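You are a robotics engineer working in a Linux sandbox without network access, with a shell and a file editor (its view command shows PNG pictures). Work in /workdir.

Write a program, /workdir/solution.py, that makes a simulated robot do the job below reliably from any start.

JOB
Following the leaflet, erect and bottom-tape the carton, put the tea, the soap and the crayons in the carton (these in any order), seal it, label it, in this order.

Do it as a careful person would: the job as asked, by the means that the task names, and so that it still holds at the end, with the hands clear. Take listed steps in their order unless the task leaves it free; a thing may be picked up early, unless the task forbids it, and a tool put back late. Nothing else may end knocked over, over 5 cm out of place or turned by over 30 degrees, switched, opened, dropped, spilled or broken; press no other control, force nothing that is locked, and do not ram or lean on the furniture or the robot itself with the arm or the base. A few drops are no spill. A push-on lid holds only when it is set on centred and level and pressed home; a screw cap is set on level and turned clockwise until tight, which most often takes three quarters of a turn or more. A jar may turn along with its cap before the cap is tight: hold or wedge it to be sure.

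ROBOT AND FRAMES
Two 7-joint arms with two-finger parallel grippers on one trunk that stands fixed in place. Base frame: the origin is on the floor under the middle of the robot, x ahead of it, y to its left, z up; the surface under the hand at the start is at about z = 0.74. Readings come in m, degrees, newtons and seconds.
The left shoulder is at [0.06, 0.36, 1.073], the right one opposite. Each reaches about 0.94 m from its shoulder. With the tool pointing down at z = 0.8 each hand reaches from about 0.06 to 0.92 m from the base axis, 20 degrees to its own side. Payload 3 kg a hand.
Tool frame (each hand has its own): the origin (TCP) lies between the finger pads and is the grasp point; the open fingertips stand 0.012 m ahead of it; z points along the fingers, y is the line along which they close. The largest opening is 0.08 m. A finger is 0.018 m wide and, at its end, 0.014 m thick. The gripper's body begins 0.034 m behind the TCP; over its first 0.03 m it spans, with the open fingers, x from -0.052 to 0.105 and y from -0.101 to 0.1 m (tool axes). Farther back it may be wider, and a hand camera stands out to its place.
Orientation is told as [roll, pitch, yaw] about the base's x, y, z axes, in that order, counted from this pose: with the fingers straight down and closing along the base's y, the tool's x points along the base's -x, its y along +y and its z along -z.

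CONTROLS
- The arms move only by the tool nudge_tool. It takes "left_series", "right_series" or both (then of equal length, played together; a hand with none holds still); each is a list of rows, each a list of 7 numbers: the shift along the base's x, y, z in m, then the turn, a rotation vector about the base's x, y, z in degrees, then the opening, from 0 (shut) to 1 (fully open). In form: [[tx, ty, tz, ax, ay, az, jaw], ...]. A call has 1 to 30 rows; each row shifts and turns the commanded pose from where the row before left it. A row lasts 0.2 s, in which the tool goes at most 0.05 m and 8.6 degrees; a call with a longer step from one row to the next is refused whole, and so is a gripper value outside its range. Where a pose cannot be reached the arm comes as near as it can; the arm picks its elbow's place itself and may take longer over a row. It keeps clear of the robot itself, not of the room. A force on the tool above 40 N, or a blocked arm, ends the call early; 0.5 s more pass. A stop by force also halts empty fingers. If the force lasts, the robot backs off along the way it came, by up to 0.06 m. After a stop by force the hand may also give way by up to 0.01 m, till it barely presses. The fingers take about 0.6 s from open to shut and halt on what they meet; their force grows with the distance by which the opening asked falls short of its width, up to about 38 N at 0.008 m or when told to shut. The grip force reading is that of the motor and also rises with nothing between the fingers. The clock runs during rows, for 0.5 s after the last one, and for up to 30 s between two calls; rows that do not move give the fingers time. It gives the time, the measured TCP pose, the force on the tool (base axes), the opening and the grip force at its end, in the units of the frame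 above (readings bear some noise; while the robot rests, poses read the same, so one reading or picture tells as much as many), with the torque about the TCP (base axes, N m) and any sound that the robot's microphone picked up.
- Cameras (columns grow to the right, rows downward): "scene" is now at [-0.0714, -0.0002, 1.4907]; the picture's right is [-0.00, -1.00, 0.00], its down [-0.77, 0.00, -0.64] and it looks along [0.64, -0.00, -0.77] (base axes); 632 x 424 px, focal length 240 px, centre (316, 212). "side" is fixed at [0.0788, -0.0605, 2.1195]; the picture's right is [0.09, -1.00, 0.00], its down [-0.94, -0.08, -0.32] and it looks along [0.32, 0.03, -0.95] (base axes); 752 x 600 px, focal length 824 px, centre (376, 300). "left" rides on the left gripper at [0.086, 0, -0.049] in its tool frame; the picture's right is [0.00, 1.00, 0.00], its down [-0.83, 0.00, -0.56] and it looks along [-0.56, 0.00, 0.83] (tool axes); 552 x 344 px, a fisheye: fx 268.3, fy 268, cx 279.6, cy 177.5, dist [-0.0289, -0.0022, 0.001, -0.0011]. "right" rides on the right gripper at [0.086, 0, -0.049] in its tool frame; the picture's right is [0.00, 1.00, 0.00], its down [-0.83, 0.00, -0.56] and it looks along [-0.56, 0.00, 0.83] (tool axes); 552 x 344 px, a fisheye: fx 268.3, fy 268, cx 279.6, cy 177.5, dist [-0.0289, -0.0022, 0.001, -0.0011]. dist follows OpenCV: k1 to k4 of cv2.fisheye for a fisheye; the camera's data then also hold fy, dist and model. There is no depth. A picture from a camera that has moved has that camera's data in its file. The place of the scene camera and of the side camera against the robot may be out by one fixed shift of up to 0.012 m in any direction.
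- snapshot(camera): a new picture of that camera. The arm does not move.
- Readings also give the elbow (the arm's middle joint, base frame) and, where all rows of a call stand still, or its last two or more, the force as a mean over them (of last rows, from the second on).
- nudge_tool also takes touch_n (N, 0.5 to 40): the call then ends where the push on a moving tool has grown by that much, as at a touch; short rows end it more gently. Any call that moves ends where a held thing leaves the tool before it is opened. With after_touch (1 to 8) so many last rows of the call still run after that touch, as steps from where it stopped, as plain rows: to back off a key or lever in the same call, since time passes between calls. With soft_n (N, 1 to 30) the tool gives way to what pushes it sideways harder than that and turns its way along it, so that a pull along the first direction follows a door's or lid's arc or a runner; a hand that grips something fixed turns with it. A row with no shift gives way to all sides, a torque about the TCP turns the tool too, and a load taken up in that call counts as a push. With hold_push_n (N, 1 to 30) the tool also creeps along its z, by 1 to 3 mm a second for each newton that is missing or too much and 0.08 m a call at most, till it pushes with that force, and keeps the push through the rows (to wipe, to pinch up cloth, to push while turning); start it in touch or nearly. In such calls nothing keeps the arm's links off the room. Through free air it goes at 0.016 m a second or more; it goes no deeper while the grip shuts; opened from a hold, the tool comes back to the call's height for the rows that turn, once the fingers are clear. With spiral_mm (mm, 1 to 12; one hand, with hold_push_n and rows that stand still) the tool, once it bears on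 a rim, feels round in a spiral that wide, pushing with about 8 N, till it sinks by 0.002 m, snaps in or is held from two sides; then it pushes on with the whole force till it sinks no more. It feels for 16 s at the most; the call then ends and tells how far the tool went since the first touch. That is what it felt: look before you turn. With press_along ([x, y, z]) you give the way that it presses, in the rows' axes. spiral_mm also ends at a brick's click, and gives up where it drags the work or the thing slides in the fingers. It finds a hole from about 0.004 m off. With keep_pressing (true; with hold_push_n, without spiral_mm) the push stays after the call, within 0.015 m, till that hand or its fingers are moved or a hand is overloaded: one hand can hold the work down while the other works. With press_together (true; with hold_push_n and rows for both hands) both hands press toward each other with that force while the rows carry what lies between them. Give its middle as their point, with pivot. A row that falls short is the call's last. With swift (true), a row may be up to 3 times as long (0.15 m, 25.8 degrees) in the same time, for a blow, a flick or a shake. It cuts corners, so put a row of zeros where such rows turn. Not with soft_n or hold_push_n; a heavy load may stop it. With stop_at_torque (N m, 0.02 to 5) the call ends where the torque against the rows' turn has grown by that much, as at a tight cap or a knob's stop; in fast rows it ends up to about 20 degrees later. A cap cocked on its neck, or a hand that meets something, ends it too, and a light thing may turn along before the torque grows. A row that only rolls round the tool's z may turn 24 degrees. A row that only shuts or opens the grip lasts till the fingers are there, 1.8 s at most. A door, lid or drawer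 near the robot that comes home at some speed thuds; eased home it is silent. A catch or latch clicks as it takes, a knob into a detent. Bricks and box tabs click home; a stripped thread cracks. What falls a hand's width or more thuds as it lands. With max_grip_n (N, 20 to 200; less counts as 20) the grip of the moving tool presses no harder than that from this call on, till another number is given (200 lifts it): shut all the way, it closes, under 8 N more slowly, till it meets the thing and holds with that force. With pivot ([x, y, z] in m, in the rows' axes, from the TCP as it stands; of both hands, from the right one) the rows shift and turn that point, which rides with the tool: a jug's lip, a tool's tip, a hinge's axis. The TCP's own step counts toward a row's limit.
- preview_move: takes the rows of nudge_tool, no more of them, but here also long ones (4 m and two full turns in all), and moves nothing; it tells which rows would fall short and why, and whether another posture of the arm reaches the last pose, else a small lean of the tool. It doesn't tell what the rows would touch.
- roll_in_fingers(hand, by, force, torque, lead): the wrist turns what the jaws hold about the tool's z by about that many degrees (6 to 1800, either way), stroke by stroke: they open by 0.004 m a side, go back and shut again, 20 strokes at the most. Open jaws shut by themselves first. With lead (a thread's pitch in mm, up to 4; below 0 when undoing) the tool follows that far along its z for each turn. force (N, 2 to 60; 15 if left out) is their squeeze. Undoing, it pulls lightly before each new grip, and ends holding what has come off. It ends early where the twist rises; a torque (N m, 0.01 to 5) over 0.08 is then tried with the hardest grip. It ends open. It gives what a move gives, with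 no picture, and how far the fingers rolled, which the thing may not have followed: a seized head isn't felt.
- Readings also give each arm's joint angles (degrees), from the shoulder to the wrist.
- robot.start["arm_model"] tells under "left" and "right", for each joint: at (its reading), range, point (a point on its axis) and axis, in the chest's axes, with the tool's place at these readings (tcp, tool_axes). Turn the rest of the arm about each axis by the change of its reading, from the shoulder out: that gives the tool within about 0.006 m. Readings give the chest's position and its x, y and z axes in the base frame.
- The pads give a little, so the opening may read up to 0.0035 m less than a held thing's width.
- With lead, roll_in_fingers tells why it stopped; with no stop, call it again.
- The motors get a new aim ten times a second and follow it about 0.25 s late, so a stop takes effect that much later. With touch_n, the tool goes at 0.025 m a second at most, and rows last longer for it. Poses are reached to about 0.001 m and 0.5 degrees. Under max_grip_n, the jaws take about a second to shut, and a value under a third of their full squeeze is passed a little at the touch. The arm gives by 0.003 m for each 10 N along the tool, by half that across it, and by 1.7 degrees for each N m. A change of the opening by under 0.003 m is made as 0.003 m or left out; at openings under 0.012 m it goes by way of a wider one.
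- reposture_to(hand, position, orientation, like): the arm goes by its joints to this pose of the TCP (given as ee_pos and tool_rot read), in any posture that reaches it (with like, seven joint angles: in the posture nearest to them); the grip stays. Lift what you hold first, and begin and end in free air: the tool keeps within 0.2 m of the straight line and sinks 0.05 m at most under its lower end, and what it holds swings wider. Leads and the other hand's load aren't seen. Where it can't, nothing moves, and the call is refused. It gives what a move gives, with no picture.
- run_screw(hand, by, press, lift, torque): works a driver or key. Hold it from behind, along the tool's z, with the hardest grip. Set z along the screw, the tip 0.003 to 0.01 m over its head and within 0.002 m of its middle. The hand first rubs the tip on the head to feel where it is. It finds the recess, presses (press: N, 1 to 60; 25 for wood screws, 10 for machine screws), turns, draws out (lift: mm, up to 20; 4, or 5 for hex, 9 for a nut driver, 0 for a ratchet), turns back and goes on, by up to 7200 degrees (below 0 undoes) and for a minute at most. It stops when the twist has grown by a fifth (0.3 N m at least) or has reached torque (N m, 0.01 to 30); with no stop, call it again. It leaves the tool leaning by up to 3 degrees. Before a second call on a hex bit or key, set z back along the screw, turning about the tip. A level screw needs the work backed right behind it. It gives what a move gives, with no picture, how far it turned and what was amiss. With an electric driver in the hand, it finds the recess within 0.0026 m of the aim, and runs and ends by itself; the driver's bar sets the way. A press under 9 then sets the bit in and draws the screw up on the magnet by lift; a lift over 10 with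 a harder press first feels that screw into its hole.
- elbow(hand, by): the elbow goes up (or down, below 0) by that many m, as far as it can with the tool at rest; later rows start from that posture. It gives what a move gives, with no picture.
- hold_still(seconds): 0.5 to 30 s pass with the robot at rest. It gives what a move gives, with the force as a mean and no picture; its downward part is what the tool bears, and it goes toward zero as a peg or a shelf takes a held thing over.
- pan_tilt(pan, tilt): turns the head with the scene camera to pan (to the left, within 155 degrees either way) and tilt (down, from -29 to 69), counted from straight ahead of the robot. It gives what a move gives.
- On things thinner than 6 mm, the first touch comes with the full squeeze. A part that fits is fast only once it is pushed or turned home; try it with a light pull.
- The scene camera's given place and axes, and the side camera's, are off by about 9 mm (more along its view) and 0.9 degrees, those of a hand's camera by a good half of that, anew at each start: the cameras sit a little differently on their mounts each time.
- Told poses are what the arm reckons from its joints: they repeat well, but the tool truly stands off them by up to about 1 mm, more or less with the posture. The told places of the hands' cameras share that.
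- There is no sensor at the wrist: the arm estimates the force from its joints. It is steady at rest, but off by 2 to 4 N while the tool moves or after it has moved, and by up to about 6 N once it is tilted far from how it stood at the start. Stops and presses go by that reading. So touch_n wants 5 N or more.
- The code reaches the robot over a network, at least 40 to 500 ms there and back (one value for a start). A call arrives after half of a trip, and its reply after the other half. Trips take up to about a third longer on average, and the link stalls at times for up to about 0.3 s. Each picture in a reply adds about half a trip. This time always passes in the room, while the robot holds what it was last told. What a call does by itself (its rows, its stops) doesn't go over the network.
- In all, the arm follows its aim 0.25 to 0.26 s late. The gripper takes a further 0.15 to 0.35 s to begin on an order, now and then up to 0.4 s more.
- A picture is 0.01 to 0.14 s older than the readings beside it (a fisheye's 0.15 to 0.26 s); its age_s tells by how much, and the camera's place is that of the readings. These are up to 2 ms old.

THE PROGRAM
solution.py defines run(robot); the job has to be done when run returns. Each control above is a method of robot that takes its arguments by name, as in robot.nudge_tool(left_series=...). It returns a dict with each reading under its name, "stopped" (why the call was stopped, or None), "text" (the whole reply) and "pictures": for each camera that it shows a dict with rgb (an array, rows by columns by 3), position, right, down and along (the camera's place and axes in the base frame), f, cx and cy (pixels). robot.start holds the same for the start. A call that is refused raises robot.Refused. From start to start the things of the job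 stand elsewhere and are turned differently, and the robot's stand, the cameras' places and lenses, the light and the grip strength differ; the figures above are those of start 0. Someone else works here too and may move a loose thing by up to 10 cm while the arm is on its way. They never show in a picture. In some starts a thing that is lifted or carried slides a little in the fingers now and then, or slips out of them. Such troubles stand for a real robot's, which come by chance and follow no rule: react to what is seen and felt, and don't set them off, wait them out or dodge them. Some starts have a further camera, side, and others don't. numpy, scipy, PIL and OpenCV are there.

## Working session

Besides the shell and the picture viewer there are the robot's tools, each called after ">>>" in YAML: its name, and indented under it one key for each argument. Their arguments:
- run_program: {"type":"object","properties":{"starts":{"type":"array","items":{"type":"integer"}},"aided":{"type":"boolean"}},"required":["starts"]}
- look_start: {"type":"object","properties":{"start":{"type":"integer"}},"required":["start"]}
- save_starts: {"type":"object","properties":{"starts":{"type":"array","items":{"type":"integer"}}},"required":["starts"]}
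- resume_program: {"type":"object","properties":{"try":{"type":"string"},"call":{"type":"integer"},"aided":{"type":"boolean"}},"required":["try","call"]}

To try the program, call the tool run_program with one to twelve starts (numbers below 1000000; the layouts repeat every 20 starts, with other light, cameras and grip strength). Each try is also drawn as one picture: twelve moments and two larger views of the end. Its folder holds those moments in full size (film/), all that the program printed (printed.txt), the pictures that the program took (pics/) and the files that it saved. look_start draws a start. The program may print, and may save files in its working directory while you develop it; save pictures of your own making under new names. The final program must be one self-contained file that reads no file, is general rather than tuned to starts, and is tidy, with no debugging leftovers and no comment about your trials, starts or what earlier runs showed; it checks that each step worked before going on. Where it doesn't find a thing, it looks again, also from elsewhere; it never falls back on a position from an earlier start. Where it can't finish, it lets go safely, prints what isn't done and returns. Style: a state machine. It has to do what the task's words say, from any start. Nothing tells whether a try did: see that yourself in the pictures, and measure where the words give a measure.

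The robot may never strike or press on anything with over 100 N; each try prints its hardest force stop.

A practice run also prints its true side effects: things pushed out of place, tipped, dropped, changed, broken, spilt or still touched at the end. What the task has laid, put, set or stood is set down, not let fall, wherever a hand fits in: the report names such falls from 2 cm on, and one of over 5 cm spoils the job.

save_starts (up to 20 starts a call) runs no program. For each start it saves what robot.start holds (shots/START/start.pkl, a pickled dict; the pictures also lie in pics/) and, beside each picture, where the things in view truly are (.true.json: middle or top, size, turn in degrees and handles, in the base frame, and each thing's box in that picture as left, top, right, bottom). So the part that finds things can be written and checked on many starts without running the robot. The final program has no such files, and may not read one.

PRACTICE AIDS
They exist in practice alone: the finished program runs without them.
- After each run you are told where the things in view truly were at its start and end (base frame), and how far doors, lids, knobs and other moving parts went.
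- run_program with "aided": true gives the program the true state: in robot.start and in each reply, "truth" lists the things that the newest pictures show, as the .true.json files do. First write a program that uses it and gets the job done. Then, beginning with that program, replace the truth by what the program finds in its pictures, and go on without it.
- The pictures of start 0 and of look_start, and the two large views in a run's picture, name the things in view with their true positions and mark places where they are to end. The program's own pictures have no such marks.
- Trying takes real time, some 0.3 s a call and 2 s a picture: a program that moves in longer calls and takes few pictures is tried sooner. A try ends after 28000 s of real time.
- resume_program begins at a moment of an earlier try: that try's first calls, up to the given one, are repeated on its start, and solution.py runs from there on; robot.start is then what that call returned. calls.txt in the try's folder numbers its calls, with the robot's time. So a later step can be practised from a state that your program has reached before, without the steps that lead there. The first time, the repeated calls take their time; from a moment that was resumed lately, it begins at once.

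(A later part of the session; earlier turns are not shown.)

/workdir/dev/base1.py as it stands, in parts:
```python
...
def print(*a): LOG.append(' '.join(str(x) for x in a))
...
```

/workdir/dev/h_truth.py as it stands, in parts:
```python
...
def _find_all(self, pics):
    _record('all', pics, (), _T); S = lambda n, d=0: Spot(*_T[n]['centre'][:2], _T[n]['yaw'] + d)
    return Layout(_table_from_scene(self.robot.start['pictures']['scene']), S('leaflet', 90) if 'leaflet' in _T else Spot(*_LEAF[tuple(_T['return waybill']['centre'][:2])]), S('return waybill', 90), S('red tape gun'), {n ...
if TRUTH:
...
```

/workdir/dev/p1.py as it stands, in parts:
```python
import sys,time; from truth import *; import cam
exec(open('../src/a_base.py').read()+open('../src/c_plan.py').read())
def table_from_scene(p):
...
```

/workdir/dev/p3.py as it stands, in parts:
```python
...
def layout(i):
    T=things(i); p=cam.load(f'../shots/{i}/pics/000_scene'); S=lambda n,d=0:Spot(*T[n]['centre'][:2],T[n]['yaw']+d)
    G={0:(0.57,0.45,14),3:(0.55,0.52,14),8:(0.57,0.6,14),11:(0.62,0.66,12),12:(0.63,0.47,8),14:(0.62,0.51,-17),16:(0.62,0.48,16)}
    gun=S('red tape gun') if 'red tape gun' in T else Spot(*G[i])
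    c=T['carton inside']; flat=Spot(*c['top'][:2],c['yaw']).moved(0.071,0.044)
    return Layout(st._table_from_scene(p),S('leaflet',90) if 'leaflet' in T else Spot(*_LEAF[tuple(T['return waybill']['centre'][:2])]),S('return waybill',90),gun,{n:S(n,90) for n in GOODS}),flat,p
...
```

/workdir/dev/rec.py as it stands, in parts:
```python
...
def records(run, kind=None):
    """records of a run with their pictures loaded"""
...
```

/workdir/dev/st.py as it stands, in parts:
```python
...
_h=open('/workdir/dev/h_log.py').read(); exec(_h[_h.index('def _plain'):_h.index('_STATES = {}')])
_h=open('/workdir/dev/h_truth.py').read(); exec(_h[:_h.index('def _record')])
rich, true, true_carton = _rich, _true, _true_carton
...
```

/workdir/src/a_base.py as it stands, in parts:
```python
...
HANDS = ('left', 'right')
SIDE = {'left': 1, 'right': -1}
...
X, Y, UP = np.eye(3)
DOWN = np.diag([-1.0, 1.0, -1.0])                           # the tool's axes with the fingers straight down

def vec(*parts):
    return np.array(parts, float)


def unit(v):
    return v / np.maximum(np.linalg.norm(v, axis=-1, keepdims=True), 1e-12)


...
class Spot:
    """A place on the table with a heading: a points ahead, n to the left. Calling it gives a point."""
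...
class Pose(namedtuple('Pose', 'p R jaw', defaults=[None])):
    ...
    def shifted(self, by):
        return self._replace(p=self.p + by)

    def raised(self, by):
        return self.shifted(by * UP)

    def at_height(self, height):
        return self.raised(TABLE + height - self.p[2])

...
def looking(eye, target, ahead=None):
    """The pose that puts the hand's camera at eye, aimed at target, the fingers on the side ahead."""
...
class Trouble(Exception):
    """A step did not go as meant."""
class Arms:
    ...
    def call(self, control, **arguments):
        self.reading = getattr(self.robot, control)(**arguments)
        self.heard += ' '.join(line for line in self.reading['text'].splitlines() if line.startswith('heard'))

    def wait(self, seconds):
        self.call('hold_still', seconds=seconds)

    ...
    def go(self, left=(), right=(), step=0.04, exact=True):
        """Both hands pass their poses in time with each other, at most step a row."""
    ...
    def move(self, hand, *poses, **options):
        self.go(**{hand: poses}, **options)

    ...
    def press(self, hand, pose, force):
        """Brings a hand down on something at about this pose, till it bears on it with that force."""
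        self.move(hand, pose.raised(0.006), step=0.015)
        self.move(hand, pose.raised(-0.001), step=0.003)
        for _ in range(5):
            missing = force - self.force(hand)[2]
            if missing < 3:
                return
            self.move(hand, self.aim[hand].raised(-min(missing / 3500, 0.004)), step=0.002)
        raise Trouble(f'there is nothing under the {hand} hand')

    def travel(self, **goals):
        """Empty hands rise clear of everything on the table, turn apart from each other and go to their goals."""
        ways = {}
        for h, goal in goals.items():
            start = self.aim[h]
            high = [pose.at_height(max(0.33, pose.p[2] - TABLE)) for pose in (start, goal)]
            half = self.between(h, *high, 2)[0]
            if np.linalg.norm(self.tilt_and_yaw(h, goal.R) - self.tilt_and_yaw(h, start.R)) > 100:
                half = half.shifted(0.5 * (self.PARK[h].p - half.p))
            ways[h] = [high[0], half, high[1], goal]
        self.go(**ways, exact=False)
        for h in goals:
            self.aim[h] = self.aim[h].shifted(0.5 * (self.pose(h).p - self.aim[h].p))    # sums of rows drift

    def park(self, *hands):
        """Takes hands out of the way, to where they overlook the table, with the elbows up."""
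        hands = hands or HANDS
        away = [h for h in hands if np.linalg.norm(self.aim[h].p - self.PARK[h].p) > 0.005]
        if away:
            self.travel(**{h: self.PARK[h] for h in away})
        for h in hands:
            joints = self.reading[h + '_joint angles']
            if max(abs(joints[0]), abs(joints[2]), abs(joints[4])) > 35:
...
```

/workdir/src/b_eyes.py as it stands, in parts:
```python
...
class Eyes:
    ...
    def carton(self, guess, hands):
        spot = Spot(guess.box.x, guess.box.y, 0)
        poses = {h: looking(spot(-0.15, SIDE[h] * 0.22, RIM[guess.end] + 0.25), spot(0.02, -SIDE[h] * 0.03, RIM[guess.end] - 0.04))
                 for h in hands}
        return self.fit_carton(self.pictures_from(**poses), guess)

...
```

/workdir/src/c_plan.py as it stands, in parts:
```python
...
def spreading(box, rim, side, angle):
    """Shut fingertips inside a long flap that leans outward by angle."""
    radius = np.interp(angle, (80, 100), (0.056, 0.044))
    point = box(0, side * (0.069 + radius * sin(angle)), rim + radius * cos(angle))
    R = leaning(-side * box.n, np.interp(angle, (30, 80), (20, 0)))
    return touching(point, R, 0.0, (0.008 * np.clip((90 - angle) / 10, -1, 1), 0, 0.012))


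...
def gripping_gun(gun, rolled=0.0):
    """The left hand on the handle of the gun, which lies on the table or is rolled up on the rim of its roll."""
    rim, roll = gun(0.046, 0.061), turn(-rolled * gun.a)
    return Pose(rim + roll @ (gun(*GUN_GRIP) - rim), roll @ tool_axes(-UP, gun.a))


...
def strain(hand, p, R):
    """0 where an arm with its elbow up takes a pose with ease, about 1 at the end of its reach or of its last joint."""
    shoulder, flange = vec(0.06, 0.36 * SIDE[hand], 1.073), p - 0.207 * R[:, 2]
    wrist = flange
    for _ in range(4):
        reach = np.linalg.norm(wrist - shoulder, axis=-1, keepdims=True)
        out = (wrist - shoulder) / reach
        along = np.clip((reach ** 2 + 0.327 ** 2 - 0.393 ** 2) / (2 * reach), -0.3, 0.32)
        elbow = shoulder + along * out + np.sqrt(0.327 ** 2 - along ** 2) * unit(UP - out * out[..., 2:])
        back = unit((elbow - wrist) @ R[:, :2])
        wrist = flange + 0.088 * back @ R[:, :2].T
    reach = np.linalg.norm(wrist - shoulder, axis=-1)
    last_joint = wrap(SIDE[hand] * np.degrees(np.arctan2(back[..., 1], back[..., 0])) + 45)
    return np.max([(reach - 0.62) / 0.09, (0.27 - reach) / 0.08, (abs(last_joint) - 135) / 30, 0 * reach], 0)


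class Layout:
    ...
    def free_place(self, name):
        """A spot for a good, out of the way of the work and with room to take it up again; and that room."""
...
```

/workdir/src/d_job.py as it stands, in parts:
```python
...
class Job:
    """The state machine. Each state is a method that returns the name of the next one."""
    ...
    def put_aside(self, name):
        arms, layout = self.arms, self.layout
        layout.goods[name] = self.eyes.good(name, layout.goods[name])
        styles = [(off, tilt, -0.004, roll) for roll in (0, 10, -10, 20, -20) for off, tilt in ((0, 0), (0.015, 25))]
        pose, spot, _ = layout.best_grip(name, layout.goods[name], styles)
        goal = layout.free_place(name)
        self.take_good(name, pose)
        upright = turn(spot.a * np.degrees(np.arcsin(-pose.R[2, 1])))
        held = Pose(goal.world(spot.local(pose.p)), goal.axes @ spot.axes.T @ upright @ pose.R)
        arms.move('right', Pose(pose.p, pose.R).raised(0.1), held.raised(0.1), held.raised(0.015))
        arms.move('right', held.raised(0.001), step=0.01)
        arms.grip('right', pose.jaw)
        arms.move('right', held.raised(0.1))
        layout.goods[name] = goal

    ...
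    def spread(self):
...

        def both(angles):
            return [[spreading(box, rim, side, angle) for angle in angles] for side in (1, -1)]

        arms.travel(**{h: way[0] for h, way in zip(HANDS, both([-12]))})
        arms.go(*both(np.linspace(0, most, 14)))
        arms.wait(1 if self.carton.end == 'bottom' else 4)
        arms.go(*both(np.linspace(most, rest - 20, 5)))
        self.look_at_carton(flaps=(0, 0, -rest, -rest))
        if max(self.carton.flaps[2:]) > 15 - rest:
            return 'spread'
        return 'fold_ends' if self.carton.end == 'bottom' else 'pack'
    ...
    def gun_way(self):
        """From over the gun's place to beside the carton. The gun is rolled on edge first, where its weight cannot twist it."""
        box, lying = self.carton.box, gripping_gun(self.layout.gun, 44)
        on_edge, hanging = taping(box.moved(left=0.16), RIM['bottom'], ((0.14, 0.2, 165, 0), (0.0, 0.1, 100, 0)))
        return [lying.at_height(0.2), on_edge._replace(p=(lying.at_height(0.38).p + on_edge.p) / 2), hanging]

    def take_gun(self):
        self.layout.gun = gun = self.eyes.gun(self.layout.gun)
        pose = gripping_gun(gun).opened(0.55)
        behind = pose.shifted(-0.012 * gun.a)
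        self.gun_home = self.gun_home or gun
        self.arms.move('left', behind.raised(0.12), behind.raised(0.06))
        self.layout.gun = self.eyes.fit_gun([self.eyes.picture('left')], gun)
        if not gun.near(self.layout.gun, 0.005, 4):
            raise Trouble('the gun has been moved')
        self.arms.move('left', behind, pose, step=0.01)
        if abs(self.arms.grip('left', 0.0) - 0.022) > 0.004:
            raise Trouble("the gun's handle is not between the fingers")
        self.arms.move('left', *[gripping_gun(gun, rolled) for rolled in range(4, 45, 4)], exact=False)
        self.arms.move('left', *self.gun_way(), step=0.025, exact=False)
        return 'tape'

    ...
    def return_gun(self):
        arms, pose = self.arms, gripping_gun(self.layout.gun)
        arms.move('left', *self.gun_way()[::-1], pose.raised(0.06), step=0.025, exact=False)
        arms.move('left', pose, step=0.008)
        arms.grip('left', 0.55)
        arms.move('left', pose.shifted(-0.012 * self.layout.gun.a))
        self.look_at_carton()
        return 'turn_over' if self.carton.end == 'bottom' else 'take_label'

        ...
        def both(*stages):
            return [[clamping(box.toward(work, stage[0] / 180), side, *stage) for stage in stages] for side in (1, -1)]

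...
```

```bash
cd /workdir; python3 - <<'EOF'
s=open('src/a_base.py').read()
s=s.replace("""DOWN = np.diag(""","""SHOULDER = {hand: np.array([0.06, 0.36 * side, 1.073]) for hand, side in SIDE.items()}
DOWN = np.diag(""")
s=s.replace('''    # sums of rows drift
''','''    # sums of rows drift
            self.raise_elbow(h)

    def raise_elbow(self, hand):
        """Takes back the sideways swing of the elbow that builds up over many moves."""
        pose = self.pose(hand)
        sideways = unit(np.cross(UP, pose.p - 0.207 * pose.R[:, 2] - SHOULDER[hand]))
        if abs((vec(*self.reading[hand + '_elbow']) - SHOULDER[hand]) @ sideways) > 0.09:
            self.call('elbow', hand=hand, by=0.3)
''')
open('src/a_base.py','w').write(s)
s=open('src/c_plan.py').read()
s=s.replace("shoulder, flange = vec(0.06, 0.36 * SIDE[hand], 1.073), p","shoulder, flange = SHOULDER[hand], p")
open('src/c_plan.py','w').write(s)
EOF
cat > dev/x7.py <<'EOF'
def survey(self):
    arms = self.arms
    def show(t): 
        r = arms.reading; print(t, r['time_s'], r['left_joint angles'], r['left_elbow'], r['left_ee_pos'], r['left_tool_rot'], [l for l in r['text'].splitlines() if not l.startswith(('left_', 'right_', 'time', 'chest', 'head', 'truth'))][:3])
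    spot = Spot(0.42, 0.0, 0)
    arms.travel(left=looking(spot(-0.15, 0.22, 0.42), spot(0.02, -0.03, 0.13))); show('look')
    for by in (-0.1, 0.3, -0.2, 0.3, 0.3):
        try: arms.call('elbow', hand='left', by=by); show(by)
        except Exception as e: print(by, e)
    arms.move('left', arms.aim['left'].raised(0.01)); show('moved'); print(arms.aim['left'].p)
Job.survey = survey
EOF
./B truth extra=dev/x7.py
```

```text
(no output)
```

>>> run_program:
  starts: [0]
  aided: true

```text
start 0: the program ran to its end; ended at 15 s after 7 calls; force stops 0; side effects: none; picture: runs/063_start0/film.png
truly, at the start (base frame, m): tea middle [0.581, -0.371, 0.77], turned 52.0 degrees; carton inside top [0.425, 0.201, 0.813], turned -102.0 degrees; soap middle [0.509, -0.199, 0.757], turned 20.0 degrees; crayons middle [0.409, -0.327, 0.754], turned -161.0 degrees; return waybill middle [0.69, -0.245, 0.815], turned -68.0 degrees; label feeder middle [0.714, -0.235, 0.777], turned -68.0 degrees; carton left top flap middle [0.556, 0.205, 0.748], turned to 0.0 degrees (shut 90.0, open 0.0); carton left wall middle [0.475, 0.221, 0.748], turned to 2.0 degrees (shut 90.0, open 0.0); carton front top flap middle [0.553, 0.174, 0.742], turned to 0.0 degrees (shut 90.0, open 0.0); carton back top flap middle [0.525, 0.037, 0.751], turned to 0.0 degrees (shut 90.0, open 0.0); carton back wall middle [0.44, 0.055, 0.751], turned to 178.0 degrees (shut 90.0, open 0.0); carton left bottom flap middle [0.394, 0.238, 0.748], turned to 0.0 degrees (shut 90.0, open 0.0); carton front bottom flap middle [0.384, 0.21, 0.742], turned to 0.0 degrees (shut 90.0, open 0.0); carton right top flap middle [0.515, 0.009, 0.744], turned to -0.0 degrees (shut 90.0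, open 0.0); carton right wall middle [0.434, 0.025, 0.744], turned to 2.0 degrees (shut 90.0, open 0.0); carton back bottom flap middle [0.356, 0.073, 0.751], turned to 0.0 degrees (shut 90.0, open 0.0)
truly, at the end (base frame, m): tea middle [0.581, -0.371, 0.77], turned 52.0 degrees; carton inside top [0.425, 0.201, 0.813], turned -102.0 degrees; soap middle [0.509, -0.199, 0.757], turned 20.0 degrees; crayons middle [0.409, -0.327, 0.754], turned -161.0 degrees; return waybill middle [0.69, -0.245, 0.815], turned -68.0 degrees; label feeder middle [0.714, -0.235, 0.777], turned -68.0 degrees; carton back bottom flap middle [0.356, 0.073, 0.751], turned to 0.0 degrees (shut 90.0, open 0.0); carton right top flap middle [0.515, 0.009, 0.744], turned to -0.0 degrees (shut 90.0, open 0.0); carton front bottom flap middle [0.384, 0.21, 0.742], turned to 0.0 degrees (shut 90.0, open 0.0); carton right bottom flap middle [0.353, 0.042, 0.744], turned to -0.0 degrees (shut 90.0, open 0.0); carton left bottom flap middle [0.394, 0.238, 0.748], turned to 0.0 degrees (shut 90.0, open 0.0); carton back wall middle [0.44, 0.055, 0.751], turned to 178.0 degrees (shut 90.0, open 0.0); carton back top flap middle [0.525, 0.037, 0.751], turned to 0.0 degrees (shut 90.0, open 0.0); carton right wall middle [0.434, 0.025, 0.744], turned to 2.0 degrees (shut 90.0, open 0.0); carton left wall middle [0.475, 0.221, 0.748], turned to 2.0 degrees (shut 90.0, open 0.0)
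truly, parts that move: carton left top flap turns from 90 (shut) to 0 (open) degrees: 0 at the start, 0 to 0 on the way, 0 at the end; carton left wall turns from 90 (shut) to 0 (open) degrees: 2 at the start, 2 to 2 on the way, 2 at the end; carton front top flap turns from 90 (shut) to 0 (open) degrees: 0 at the start, 0 to 0 on the way, 0 at the end; carton back top flap turns from 90 (shut) to 0 (open) degrees: 0 at the start, 0 to 0 on the way, 0 at the end; carton back wall turns from 90 (shut) to 0 (open) degrees: 178 at the start, 178 to 178 on the way, 178 at the end; carton left bottom flap turns from 90 (shut) to 0 (open) degrees: 0 at the start, 0 to 0 on the way, 0 at the end; carton front bottom flap turns from 90 (shut) to 0 (open) degrees: 0 at the start, 0 to 0 on the way, 0 at the end; carton right top flap turns from 90 (shut) to 0 (open) degrees: -0 at the start, -0 to -0 on the way, -0 at the end
look 3.1 [34.2, -47.4, 3.2, 154.1, 6.9, 62.2, -21.6] [-0.0889, 0.456, 1.3479] [0.3231, 0.1421, 1.1299] [0.1, -11.8, -55.6] ["left joints allow a turn about the tool's z of: [250.0, -190.0]"]
-0.1 5.3 [-20.2, -67.4, 41.1, 150.1, 47.4, 84.2, -57.3] [-0.1728, 0.2159, 1.252] [0.3229, 0.1419, 1.1301] [0.0, -12.0, -55.8] []
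0.3 7.5 [34.3, -47.6, 3.1, 154.3, 7.0, 62.0, -21.7] [-0.0891, 0.4569, 1.3469] [0.3229, 0.1421, 1.13] [0.0, -12.0, -55.7] ['left hand out of reach, approached as far as the arm can: row 1']
-0.2 10.1 [-41.9, -86.9, 45.5, 147.5, 60.9, 105.5, -70.1] [-0.1329, 0.108, 1.148] [0.3231, 0.1417, 1.1295] [0.1, -12.0, -55.8] []
0.3 12.6 [25.2, -48.3, 10.7, 153.9, 14.1, 63.3, -27.8] [-0.111, 0.4239, 1.3442] [0.3229, 0.1419, 1.13] [0.0, -12.0, -55.7] ['left hand out of reach, approached as far as the arm can: row 1']
0.3 13.7 [25.1, -48.3, 10.8, 153.9, 14.1, 63.3, -27.8] [-0.111, 0.4229, 1.344] [0.3228, 0.1419, 1.1303] [0.0, -12.0, -55.7] ['left hand out of reach, approached as far as the arm can: row 1']
moved 14.7 [25.0, -48.5, 10.6, 152.7, 13.9, 64.7, -27.7] [-0.1119, 0.4239, 1.343] [0.3228, 0.1417, 1.1397] [0.0, -12.0, -55.7] ["left joints allow a turn about the tool's z of: [250.0, -190.0]"]
[0.32306428 0.1420584  1.13992009]
```

```bash
cd /workdir; python3 - <<'EOF'
s=open('src/d_job.py').read()
s=s.replace("        goal = layout.free_place(name)\n","""        goal, room = layout.free_place(name)
        if room < 0:
            raise Trouble(f'there is no room to put the {name} aside')
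""")
s=s.replace('''        def both(angles):
            return [[spreading(box, rim, side, angle) for angle in angles] for side in (1, -1)]

        arms.travel(**{h: way[0] for h, way in zip(HANDS, both([-12]))})
        arms.go(*both(np.linspace(0, most, 14)))
        arms.wait(1 if self.carton.end == 'bottom' else 4)
        arms.go(*both(np.linspace(most, rest - 20, 5)))
''','''        def both(angles):
            return [[spreading(box, rim, side, angle) for angle in column] for side, column in zip((1, -1), np.transpose(angles))]

        start = -vec(*self.carton.flaps[2:])
        end = start + most - start.max() * (self.carton.end == 'top') - start.mean() * (self.carton.end == 'bottom')
        arms.travel(**{h: way[0] for h, way in zip(HANDS, both([start - 14]))})
        arms.go(*both(np.linspace(start, end, 14)))
        arms.wait(1 if self.carton.end == 'bottom' else 4)
        arms.go(*both(np.linspace(end, end - 65, 5)))
''')
s=s.replace('''        return [lying.at_height(0.2), on_edge''','''        hanging = hanging.shifted(max(0.47 - (hanging.p + 0.207 * box.n)[0], 0) * X)      # keeps the wrist off the shoulder
        return [lying.at_height(0.2), on_edge''')
s=s.replace('''step=0.025, exact=False)
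        return 'tape\'''','''step=0.025, exact=False)
        self.arms.raise_elbow('left')
        return 'tape\'''')
open('src/d_job.py','w').write(s)
s=open('src/c_plan.py').read()
s=s.replace("radius = np.interp(angle, (80, 100), (0.056, 0.044))","radius = np.interp(angle, (80, 100), (0.053, 0.044))")
open('src/c_plan.py','w').write(s)
EOF
sed -i 's/@ sideways) > 0.09/@ sideways) > 0.08/' src/a_base.py
cd dev; python3 - <<'EOF'
from rec import *; import cam
R=records('062_start0')
print([(r['kind'],len(r['pics'])) for r in R])
ims=[]
for r in R:
    if r['kind'] in('carton','flat'):
        ims+= [cv2.resize(p['rgb'],None,fx=0.6,fy=0.6,interpolation=cv2.INTER_AREA) for p in r['pics']]
cam.show(ims[2:38],6)
EOF
```

```text
[('mounts', 8), ('all', 2), ('good', 1), ('good', 1), ('flat', 2), ('flat', 2), ('carton', 2), ('carton', 2), ('carton', 2), ('carton', 2), ('carton', 2), ('carton', 2), ('carton', 2), ('gun', 1), ('gun', 1), ('carton', 1), ('slip', 1), ('carton', 2), ('carton', 2), ('carton', 2), ('good', 1), ('good', 1), ('carton', 2), ('good', 1), ('good', 1), ('carton', 2), ('good', 1), ('good', 1), ('carton', 2), ('carton', 2), ('carton', 2), ('carton', 2), ('gun', 1), ('gun', 1), ('carton', 1), ('slip', 1)]
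```

View /tmp/a.png

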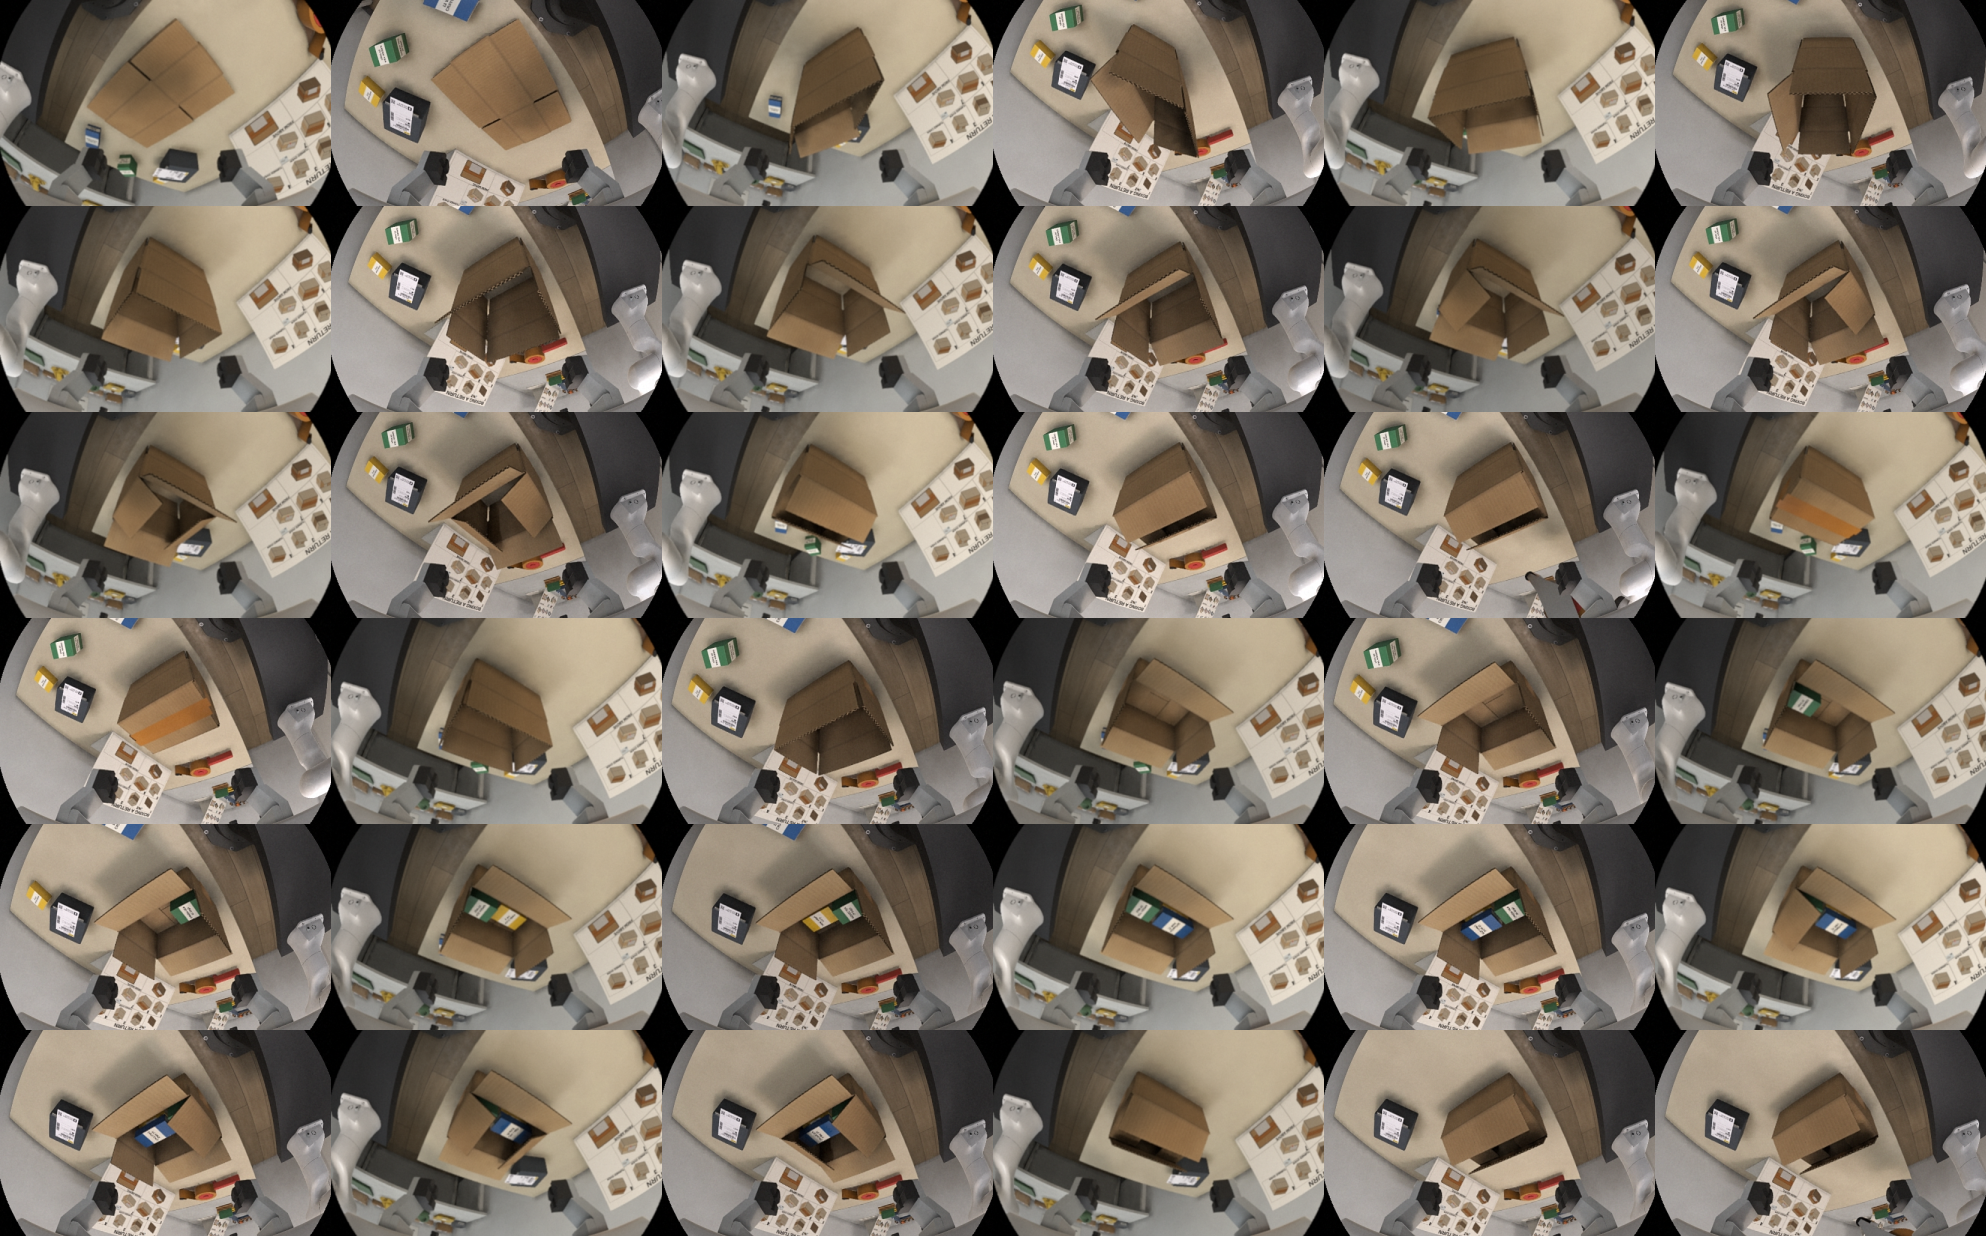

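```bash
cd /workdir; python3 - <<'EOF'
s=open('src/d_job.py').read()
s=s.replace("""        end = start + most - start.max() * (self.carton.end == 'top') - start.mean() * (self.carton.end == 'bottom')
""","")
s=s.replace("arms.go(*both(np.linspace(start, end, 14)))","arms.go(*both([np.minimum(start + by, most) for by in np.linspace(0, most - start.min(), 14)]))")
s=s.replace("arms.go(*both(np.linspace(end, end - 65, 5)))","arms.go(*both([(angle, angle) for angle in np.linspace(most, rest - 20, 5)]))")
s=s.replace("""        arms, pose = self.arms, gripping_gun(self.layout.gun)
""","""        self.layout.gun = self.gun_home
        arms, pose = self.arms, gripping_gun(self.gun_home)
""")
open('src/d_job.py','w').write(s)
s=open('dev/h_truth.py').read()
s=s.replace("_LEAF[tuple(_T['return waybill']['centre'][:2])]","_LEAF[min(_LEAF, key=lambda k: np.hypot(*(np.array(k) - _T['return waybill']['centre'][:2])))]")
open('dev/h_truth.py','w').write(s)
EOF
sed -i 's/for _ in range(5):/for _ in range(6):/' src/a_base.py; ./B truth
```

```text
(no output)
```

>>> run_program:
  starts: [20,21,22,24,26,28,31,33,35,37,39,29]
  aided: true

```text
start 20: the program ran to its end; ended at 708 s after 282 calls; force stops 1, the hardest at 55 N; side effects: return box back top is still touched; return box front top is still touched; return gun is still touched; picture: runs/064_start20/film.png
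truly, at the start (base frame, m): tea middle [0.581, -0.371, 0.77], turned 52.0 degrees; carton inside top [0.425, 0.201, 0.813], turned -102.0 degrees; soap middle [0.509, -0.199, 0.757], turned 20.0 degrees; crayons middle [0.409, -0.327, 0.754], turned -161.0 degrees; return waybill middle [0.69, -0.245, 0.815], turned -68.0 degrees; carton left top flap middle [0.556, 0.205, 0.748], turned to 0.0 degrees (shut 90.0, open 0.0); carton front top flap middle [0.553, 0.174, 0.742], turned to 0.0 degrees (shut 90.0, open 0.0); carton left wall middle [0.475, 0.221, 0.748], turned to 2.0 degrees (shut 90.0, open 0.0); carton back top flap middle [0.525, 0.037, 0.751], turned to 0.0 degrees (shut 90.0, open 0.0); carton back wall middle [0.44, 0.055, 0.751], turned to 178.0 degrees (shut 90.0, open 0.0); carton left bottom flap middle [0.394, 0.238, 0.748], turned to 0.0 degrees (shut 90.0, open 0.0); carton front bottom flap middle [0.384, 0.21, 0.742], turned to 0.0 degrees (shut 90.0, open 0.0); carton right top flap middle [0.515, 0.009, 0.744], turned to -0.0 degrees (shut 90.0, open 0.0); carton right wall middle [0.434, 0.025, 0.744], turned to 2.0 degrees (shut 90.0, open 0.0); red tape gun middle [0.545, 0.414, 0.769], turned 2.0 degrees; label feeder middle [0.714, -0.235, 0.777], turned -68.0 degrees
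truly, at the end (base frame, m): carton middle [0.445, 0.041, 0.792], turned 6.0 degrees; tea middle [0.403, -0.035, 0.777], turned -84.0 degrees; carton inside top [0.453, -0.03, 0.748], turned 6.0 degrees; crayons middle [0.499, -0.024, 0.795], turned 97.0 degrees; return waybill middle [0.69, -0.245, 0.815], turned -68.0 degrees; carton right top flap middle [0.522, -0.024, 0.839], turned to 90.0 degrees (shut 90.0, open 0.0); red tape gun middle [0.279, -0.054, 0.983], turned -23.0 degrees; carton back top flap middle [0.464, -0.065, 0.843], turned to 90.3 degrees (shut 90.0, open 0.0); carton right wall middle [0.558, -0.018, 0.792], turned to 87.2 degrees (shut 90.0, open 0.0); carton front top flap middle [0.449, 0.006, 0.843], turned to 90.0 degrees (shut 90.0, open 0.0); carton back wall middle [0.468, -0.101, 0.792], turned to 92.8 degrees (shut 90.0, open 0.0); carton right bottom flap middle [0.522, -0.024, 0.745], turned to 89.7 degrees (shut 90.0, open 0.0); carton left top flap middle [0.39, -0.035, 0.839], turned to 90.0 degrees (shut 90.0, open 0.0); carton back bottom flap middle [0.464, -0.065, 0.742], turned to 90.0 degrees (shut 90.0, open 0.0); carton front bottom flap middle [0.449, 0.006, 0.742], turned to 90.0 degrees (shut 90.0, open 0.0); carton left bottom flap middle [0.39, -0.035, 0.745], turned to 89.7 degrees (shut 90.0, open 0.0)
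truly, parts that move: carton left top flap turns from 90 (shut) to 0 (open) degrees: 0 at the start, -0.7 to 109.7 on the way, 90 at the end; carton front top flap turns from 90 (shut) to 0 (open) degrees: 0 at the start, -116.7 to 90.9 on the way, 90 at the end; carton left wall turns from 90 (shut) to 0 (open) degrees: 2 at the start, 2 to 134.7 on the way, 87.2 at the end; carton back top flap turns from 90 (shut) to 0 (open) degrees: 0 at the start, -117.1 to 90.3 on the way, 90.3 at the end; carton back wall turns from 90 (shut) to 0 (open) degrees: 178 at the start, 45.3 to 178 on the way, 92.8 at the end; carton left bottom flap turns from 90 (shut) to 0 (open) degrees: 0 at the start, 0 to 112.7 on the way, 89.7 at the end; carton front bottom flap turns from 90 (shut) to 0 (open) degrees: 0 at the start, -77 to 91 on the way, 90 at the end; carton right top flap turns from 90 (shut) to 0 (open) degrees: -0 at the start, -0 to 107.3 on the way, 90 at the end
tape stopped in row 6 (left hand): the force on the tool passed its limit at 55 N (the readings are from after the stop); the commanded pose is now the measured one
282 tape <run_path>.Trouble: stopped in row 6 (left hand): the force on the tool passed its limit at 55 N (the readings are from after the stop); the commanded pose is now the measured one

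start 21: the program ran to its end; ended at 772 s after 326 calls; force stops 1, the hardest at 40 N; side effects: return box back top is still touched; picture: runs/064_start21/film.png
truly, at the start (base frame, m): tea middle [0.42, -0.2, 0.77], turned -17.0 degrees; carton inside top [0.413, 0.143, 0.813], turned -105.0 degrees; soap middle [0.334, -0.178, 0.757], turned 11.0 degrees; crayons middle [0.365, -0.383, 0.754], turned 88.0 degrees; return waybill middle [0.541, -0.239, 0.815], turned -119.0 degrees; carton left top flap middle [0.544, 0.139, 0.748], turned to 0.0 degrees (shut 90.0, open 0.0); carton left wall middle [0.464, 0.161, 0.748], turned to 2.0 degrees (shut 90.0, open 0.0); carton front top flap middle [0.54, 0.109, 0.742], turned to 0.0 degrees (shut 90.0, open 0.0); label feeder middle [0.564, -0.252, 0.777], turned -119.0 degrees; carton left bottom flap middle [0.385, 0.182, 0.748], turned to 0.0 degrees (shut 90.0, open 0.0); leaflet middle [0.765, 0.065, 0.873], turned -88.0 degrees; carton front bottom flap middle [0.373, 0.154, 0.742], turned to 0.0 degrees (shut 90.0, open 0.0); carton back top flap middle [0.504, -0.026, 0.751], turned to 0.0 degrees (shut 90.0, open 0.0); carton back wall middle [0.42, -0.004, 0.751], turned to 178.0 degrees (shut 90.0, open 0.0); carton right top flap middle [0.492, -0.054, 0.744], turned to -0.0 degrees (shut 90.0, open 0.0); carton right wall middle [0.413, -0.033, 0.744], turned to 2.0 degrees (shut 90.0, open 0.0)
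truly, at the end (base frame, m): carton middle [0.367, 0.002, 0.792], turned 1.0 degrees; tea middle [0.317, -0.07, 0.777], turned 91.0 degrees; carton inside top [0.368, -0.07, 0.748], turned 1.0 degrees; soap middle [0.408, -0.069, 0.764], turned -90.0 degrees; return waybill middle [0.541, -0.239, 0.815], turned -119.0 degrees; carton right top flap middle [0.437, -0.07, 0.839], turned to 90.0 degrees (shut 90.0, open 0.0); carton back top flap middle [0.375, -0.106, 0.843], turned to 90.3 degrees (shut 90.0, open 0.0); carton back wall middle [0.375, -0.142, 0.792], turned to 92.7 degrees (shut 90.0, open 0.0); label feeder middle [0.564, -0.252, 0.777], turned -119.0 degrees; carton right wall middle [0.473, -0.068, 0.792], turned to 87.3 degrees (shut 90.0, open 0.0); carton right bottom flap middle [0.437, -0.07, 0.745], turned to 89.7 degrees (shut 90.0, open 0.0); carton front top flap middle [0.367, -0.034, 0.843], turned to 90.3 degrees (shut 90.0, open 0.0); carton back bottom flap middle [0.375, -0.106, 0.742], turned to 90.0 degrees (shut 90.0, open 0.0); carton left top flap middle [0.305, -0.069, 0.839], turned to 90.0 degrees (shut 90.0, open 0.0); carton front bottom flap middle [0.367, -0.034, 0.742], turned to 90.0 degrees (shut 90.0, open 0.0); carton left bottom flap middle [0.305, -0.069, 0.745], turned to 89.7 degrees (shut 90.0, open 0.0)
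truly, parts that move: carton left top flap turns from 90 (shut) to 0 (open) degrees: 0 at the start, -1.5 to 110.4 on the way, 90 at the end; carton left wall turns from 90 (shut) to 0 (open) degrees: 2 at the start, 2 to 134.6 on the way, 87.3 at the end; carton front top flap turns from 90 (shut) to 0 (open) degrees: 0 at the start, -117.4 to 90.9 on the way, 90.3 at the end; carton left bottom flap turns from 90 (shut) to 0 (open) degrees: 0 at the start, 0 to 113.2 on the way, 89.7 at the end; carton front bottom flap turns from 90 (shut) to 0 (open) degrees: 0 at the start, -76.1 to 91 on the way, 90 at the end; carton back top flap turns from 90 (shut) to 0 (open) degrees: 0 at the start, -118.4 to 90.3 on the way, 90.3 at the end; carton back wall turns from 90 (shut) to 0 (open) degrees: 178 at the start, 45.4 to 178 on the way, 92.7 at the end; carton right top flap turns from 90 (shut) to 0 (open) degrees: -0 at the start, -0 to 107.8 on the way, 90 at the end
take_label stopped in row 23 (right hand): the force on the tool passed its limit at 40 N (the readings are from after the stop); the commanded pose is now the measured one
326 take_label <run_path>.Trouble: stopped in row 23 (right hand): the force on the tool passed its limit at 40 N (the readings are from after the stop); the commanded pose is now the measured one

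start 22: the program ran to its end; ended at 323 s after 144 calls; force stops 0; side effects: return box back bottom is still touched; return box front bottom is still touched; return gun is still touched; picture: runs/064_start22/film.png
truly, at the start (base frame, m): tea middle [0.558, -0.021, 0.77], turned -33.0 degrees; carton inside top [0.51, 0.291, 0.813], turned -132.0 degrees; soap middle [0.382, -0.026, 0.757], turned -80.0 degrees; crayons middle [0.375, -0.27, 0.754], turned 69.0 degrees; return waybill middle [0.513, -0.205, 0.815], turned -69.0 degrees; label feeder middle [0.538, -0.195, 0.777], turned -69.0 degrees; carton back bottom flap middle [0.385, 0.215, 0.751], turned to 0.0 degrees (shut 90.0, open 0.0); carton left bottom flap middle [0.502, 0.339, 0.748], turned to 0.0 degrees (shut 90.0, open 0.0); carton front bottom flap middle [0.479, 0.319, 0.742], turned to 0.0 degrees (shut 90.0, open 0.0); carton back wall middle [0.45, 0.157, 0.751], turned to 178.0 degrees (shut 90.0, open 0.0); carton left wall middle [0.563, 0.284, 0.748], turned to 2.0 degrees (shut 90.0, open 0.0); carton right bottom flap middle [0.368, 0.19, 0.744], turned to -0.0 degrees (shut 90.0, open 0.0); carton right wall middle [0.429, 0.135, 0.744], turned to 2.0 degrees (shut 90.0, open 0.0); carton left top flap middle [0.625, 0.229, 0.748], turned to 0.0 degrees (shut 90.0, open 0.0); carton back top flap middle [0.514, 0.1, 0.751], turned to 0.0 degrees (shut 90.0, open 0.0); carton front top flap middle [0.607, 0.204, 0.742], turned to 0.0 degrees (shut 90.0, open 0.0)
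truly, at the end (base frame, m): carton middle [0.446, 0.265, 0.861], turned 166.0 degrees; tea middle [0.659, -0.14, 0.77], turned -90.0 degrees; carton inside top [0.429, 0.195, 0.906], turned 166.0 degrees; soap middle [0.691, -0.25, 0.757], turned 30.0 degrees; crayons middle [0.375, -0.27, 0.754], turned 69.0 degrees; return waybill middle [0.513, -0.205, 0.815], turned -69.0 degrees; carton left bottom flap middle [0.491, 0.181, 0.908], turned to 90.0 degrees (shut 90.0, open 0.0); red tape gun middle [0.238, 0.243, 1.089], turned -16.0 degrees; carton front bottom flap middle [0.437, 0.23, 0.912], turned to 90.3 degrees (shut 90.0, open 0.0); carton left wall middle [0.525, 0.171, 0.861], turned to 87.7 degrees (shut 90.0, open 0.0); carton back bottom flap middle [0.415, 0.161, 0.912], turned to 90.3 degrees (shut 90.0, open 0.0); carton back wall middle [0.407, 0.127, 0.861], turned to 92.3 degrees (shut 90.0, open 0.0); carton right bottom flap middle [0.362, 0.21, 0.908], turned to 90.0 degrees (shut 90.0, open 0.0); carton left top flap middle [0.526, 0.171, 0.779], turned to -1.0 degrees (shut 90.0, open 0.0); carton front top flap middle [0.446, 0.264, 0.775], turned to 1.8 degrees (shut 90.0, open 0.0); carton right wall middle [0.327, 0.22, 0.861], turned to 87.7 degrees (shut 90.0, open 0.0)
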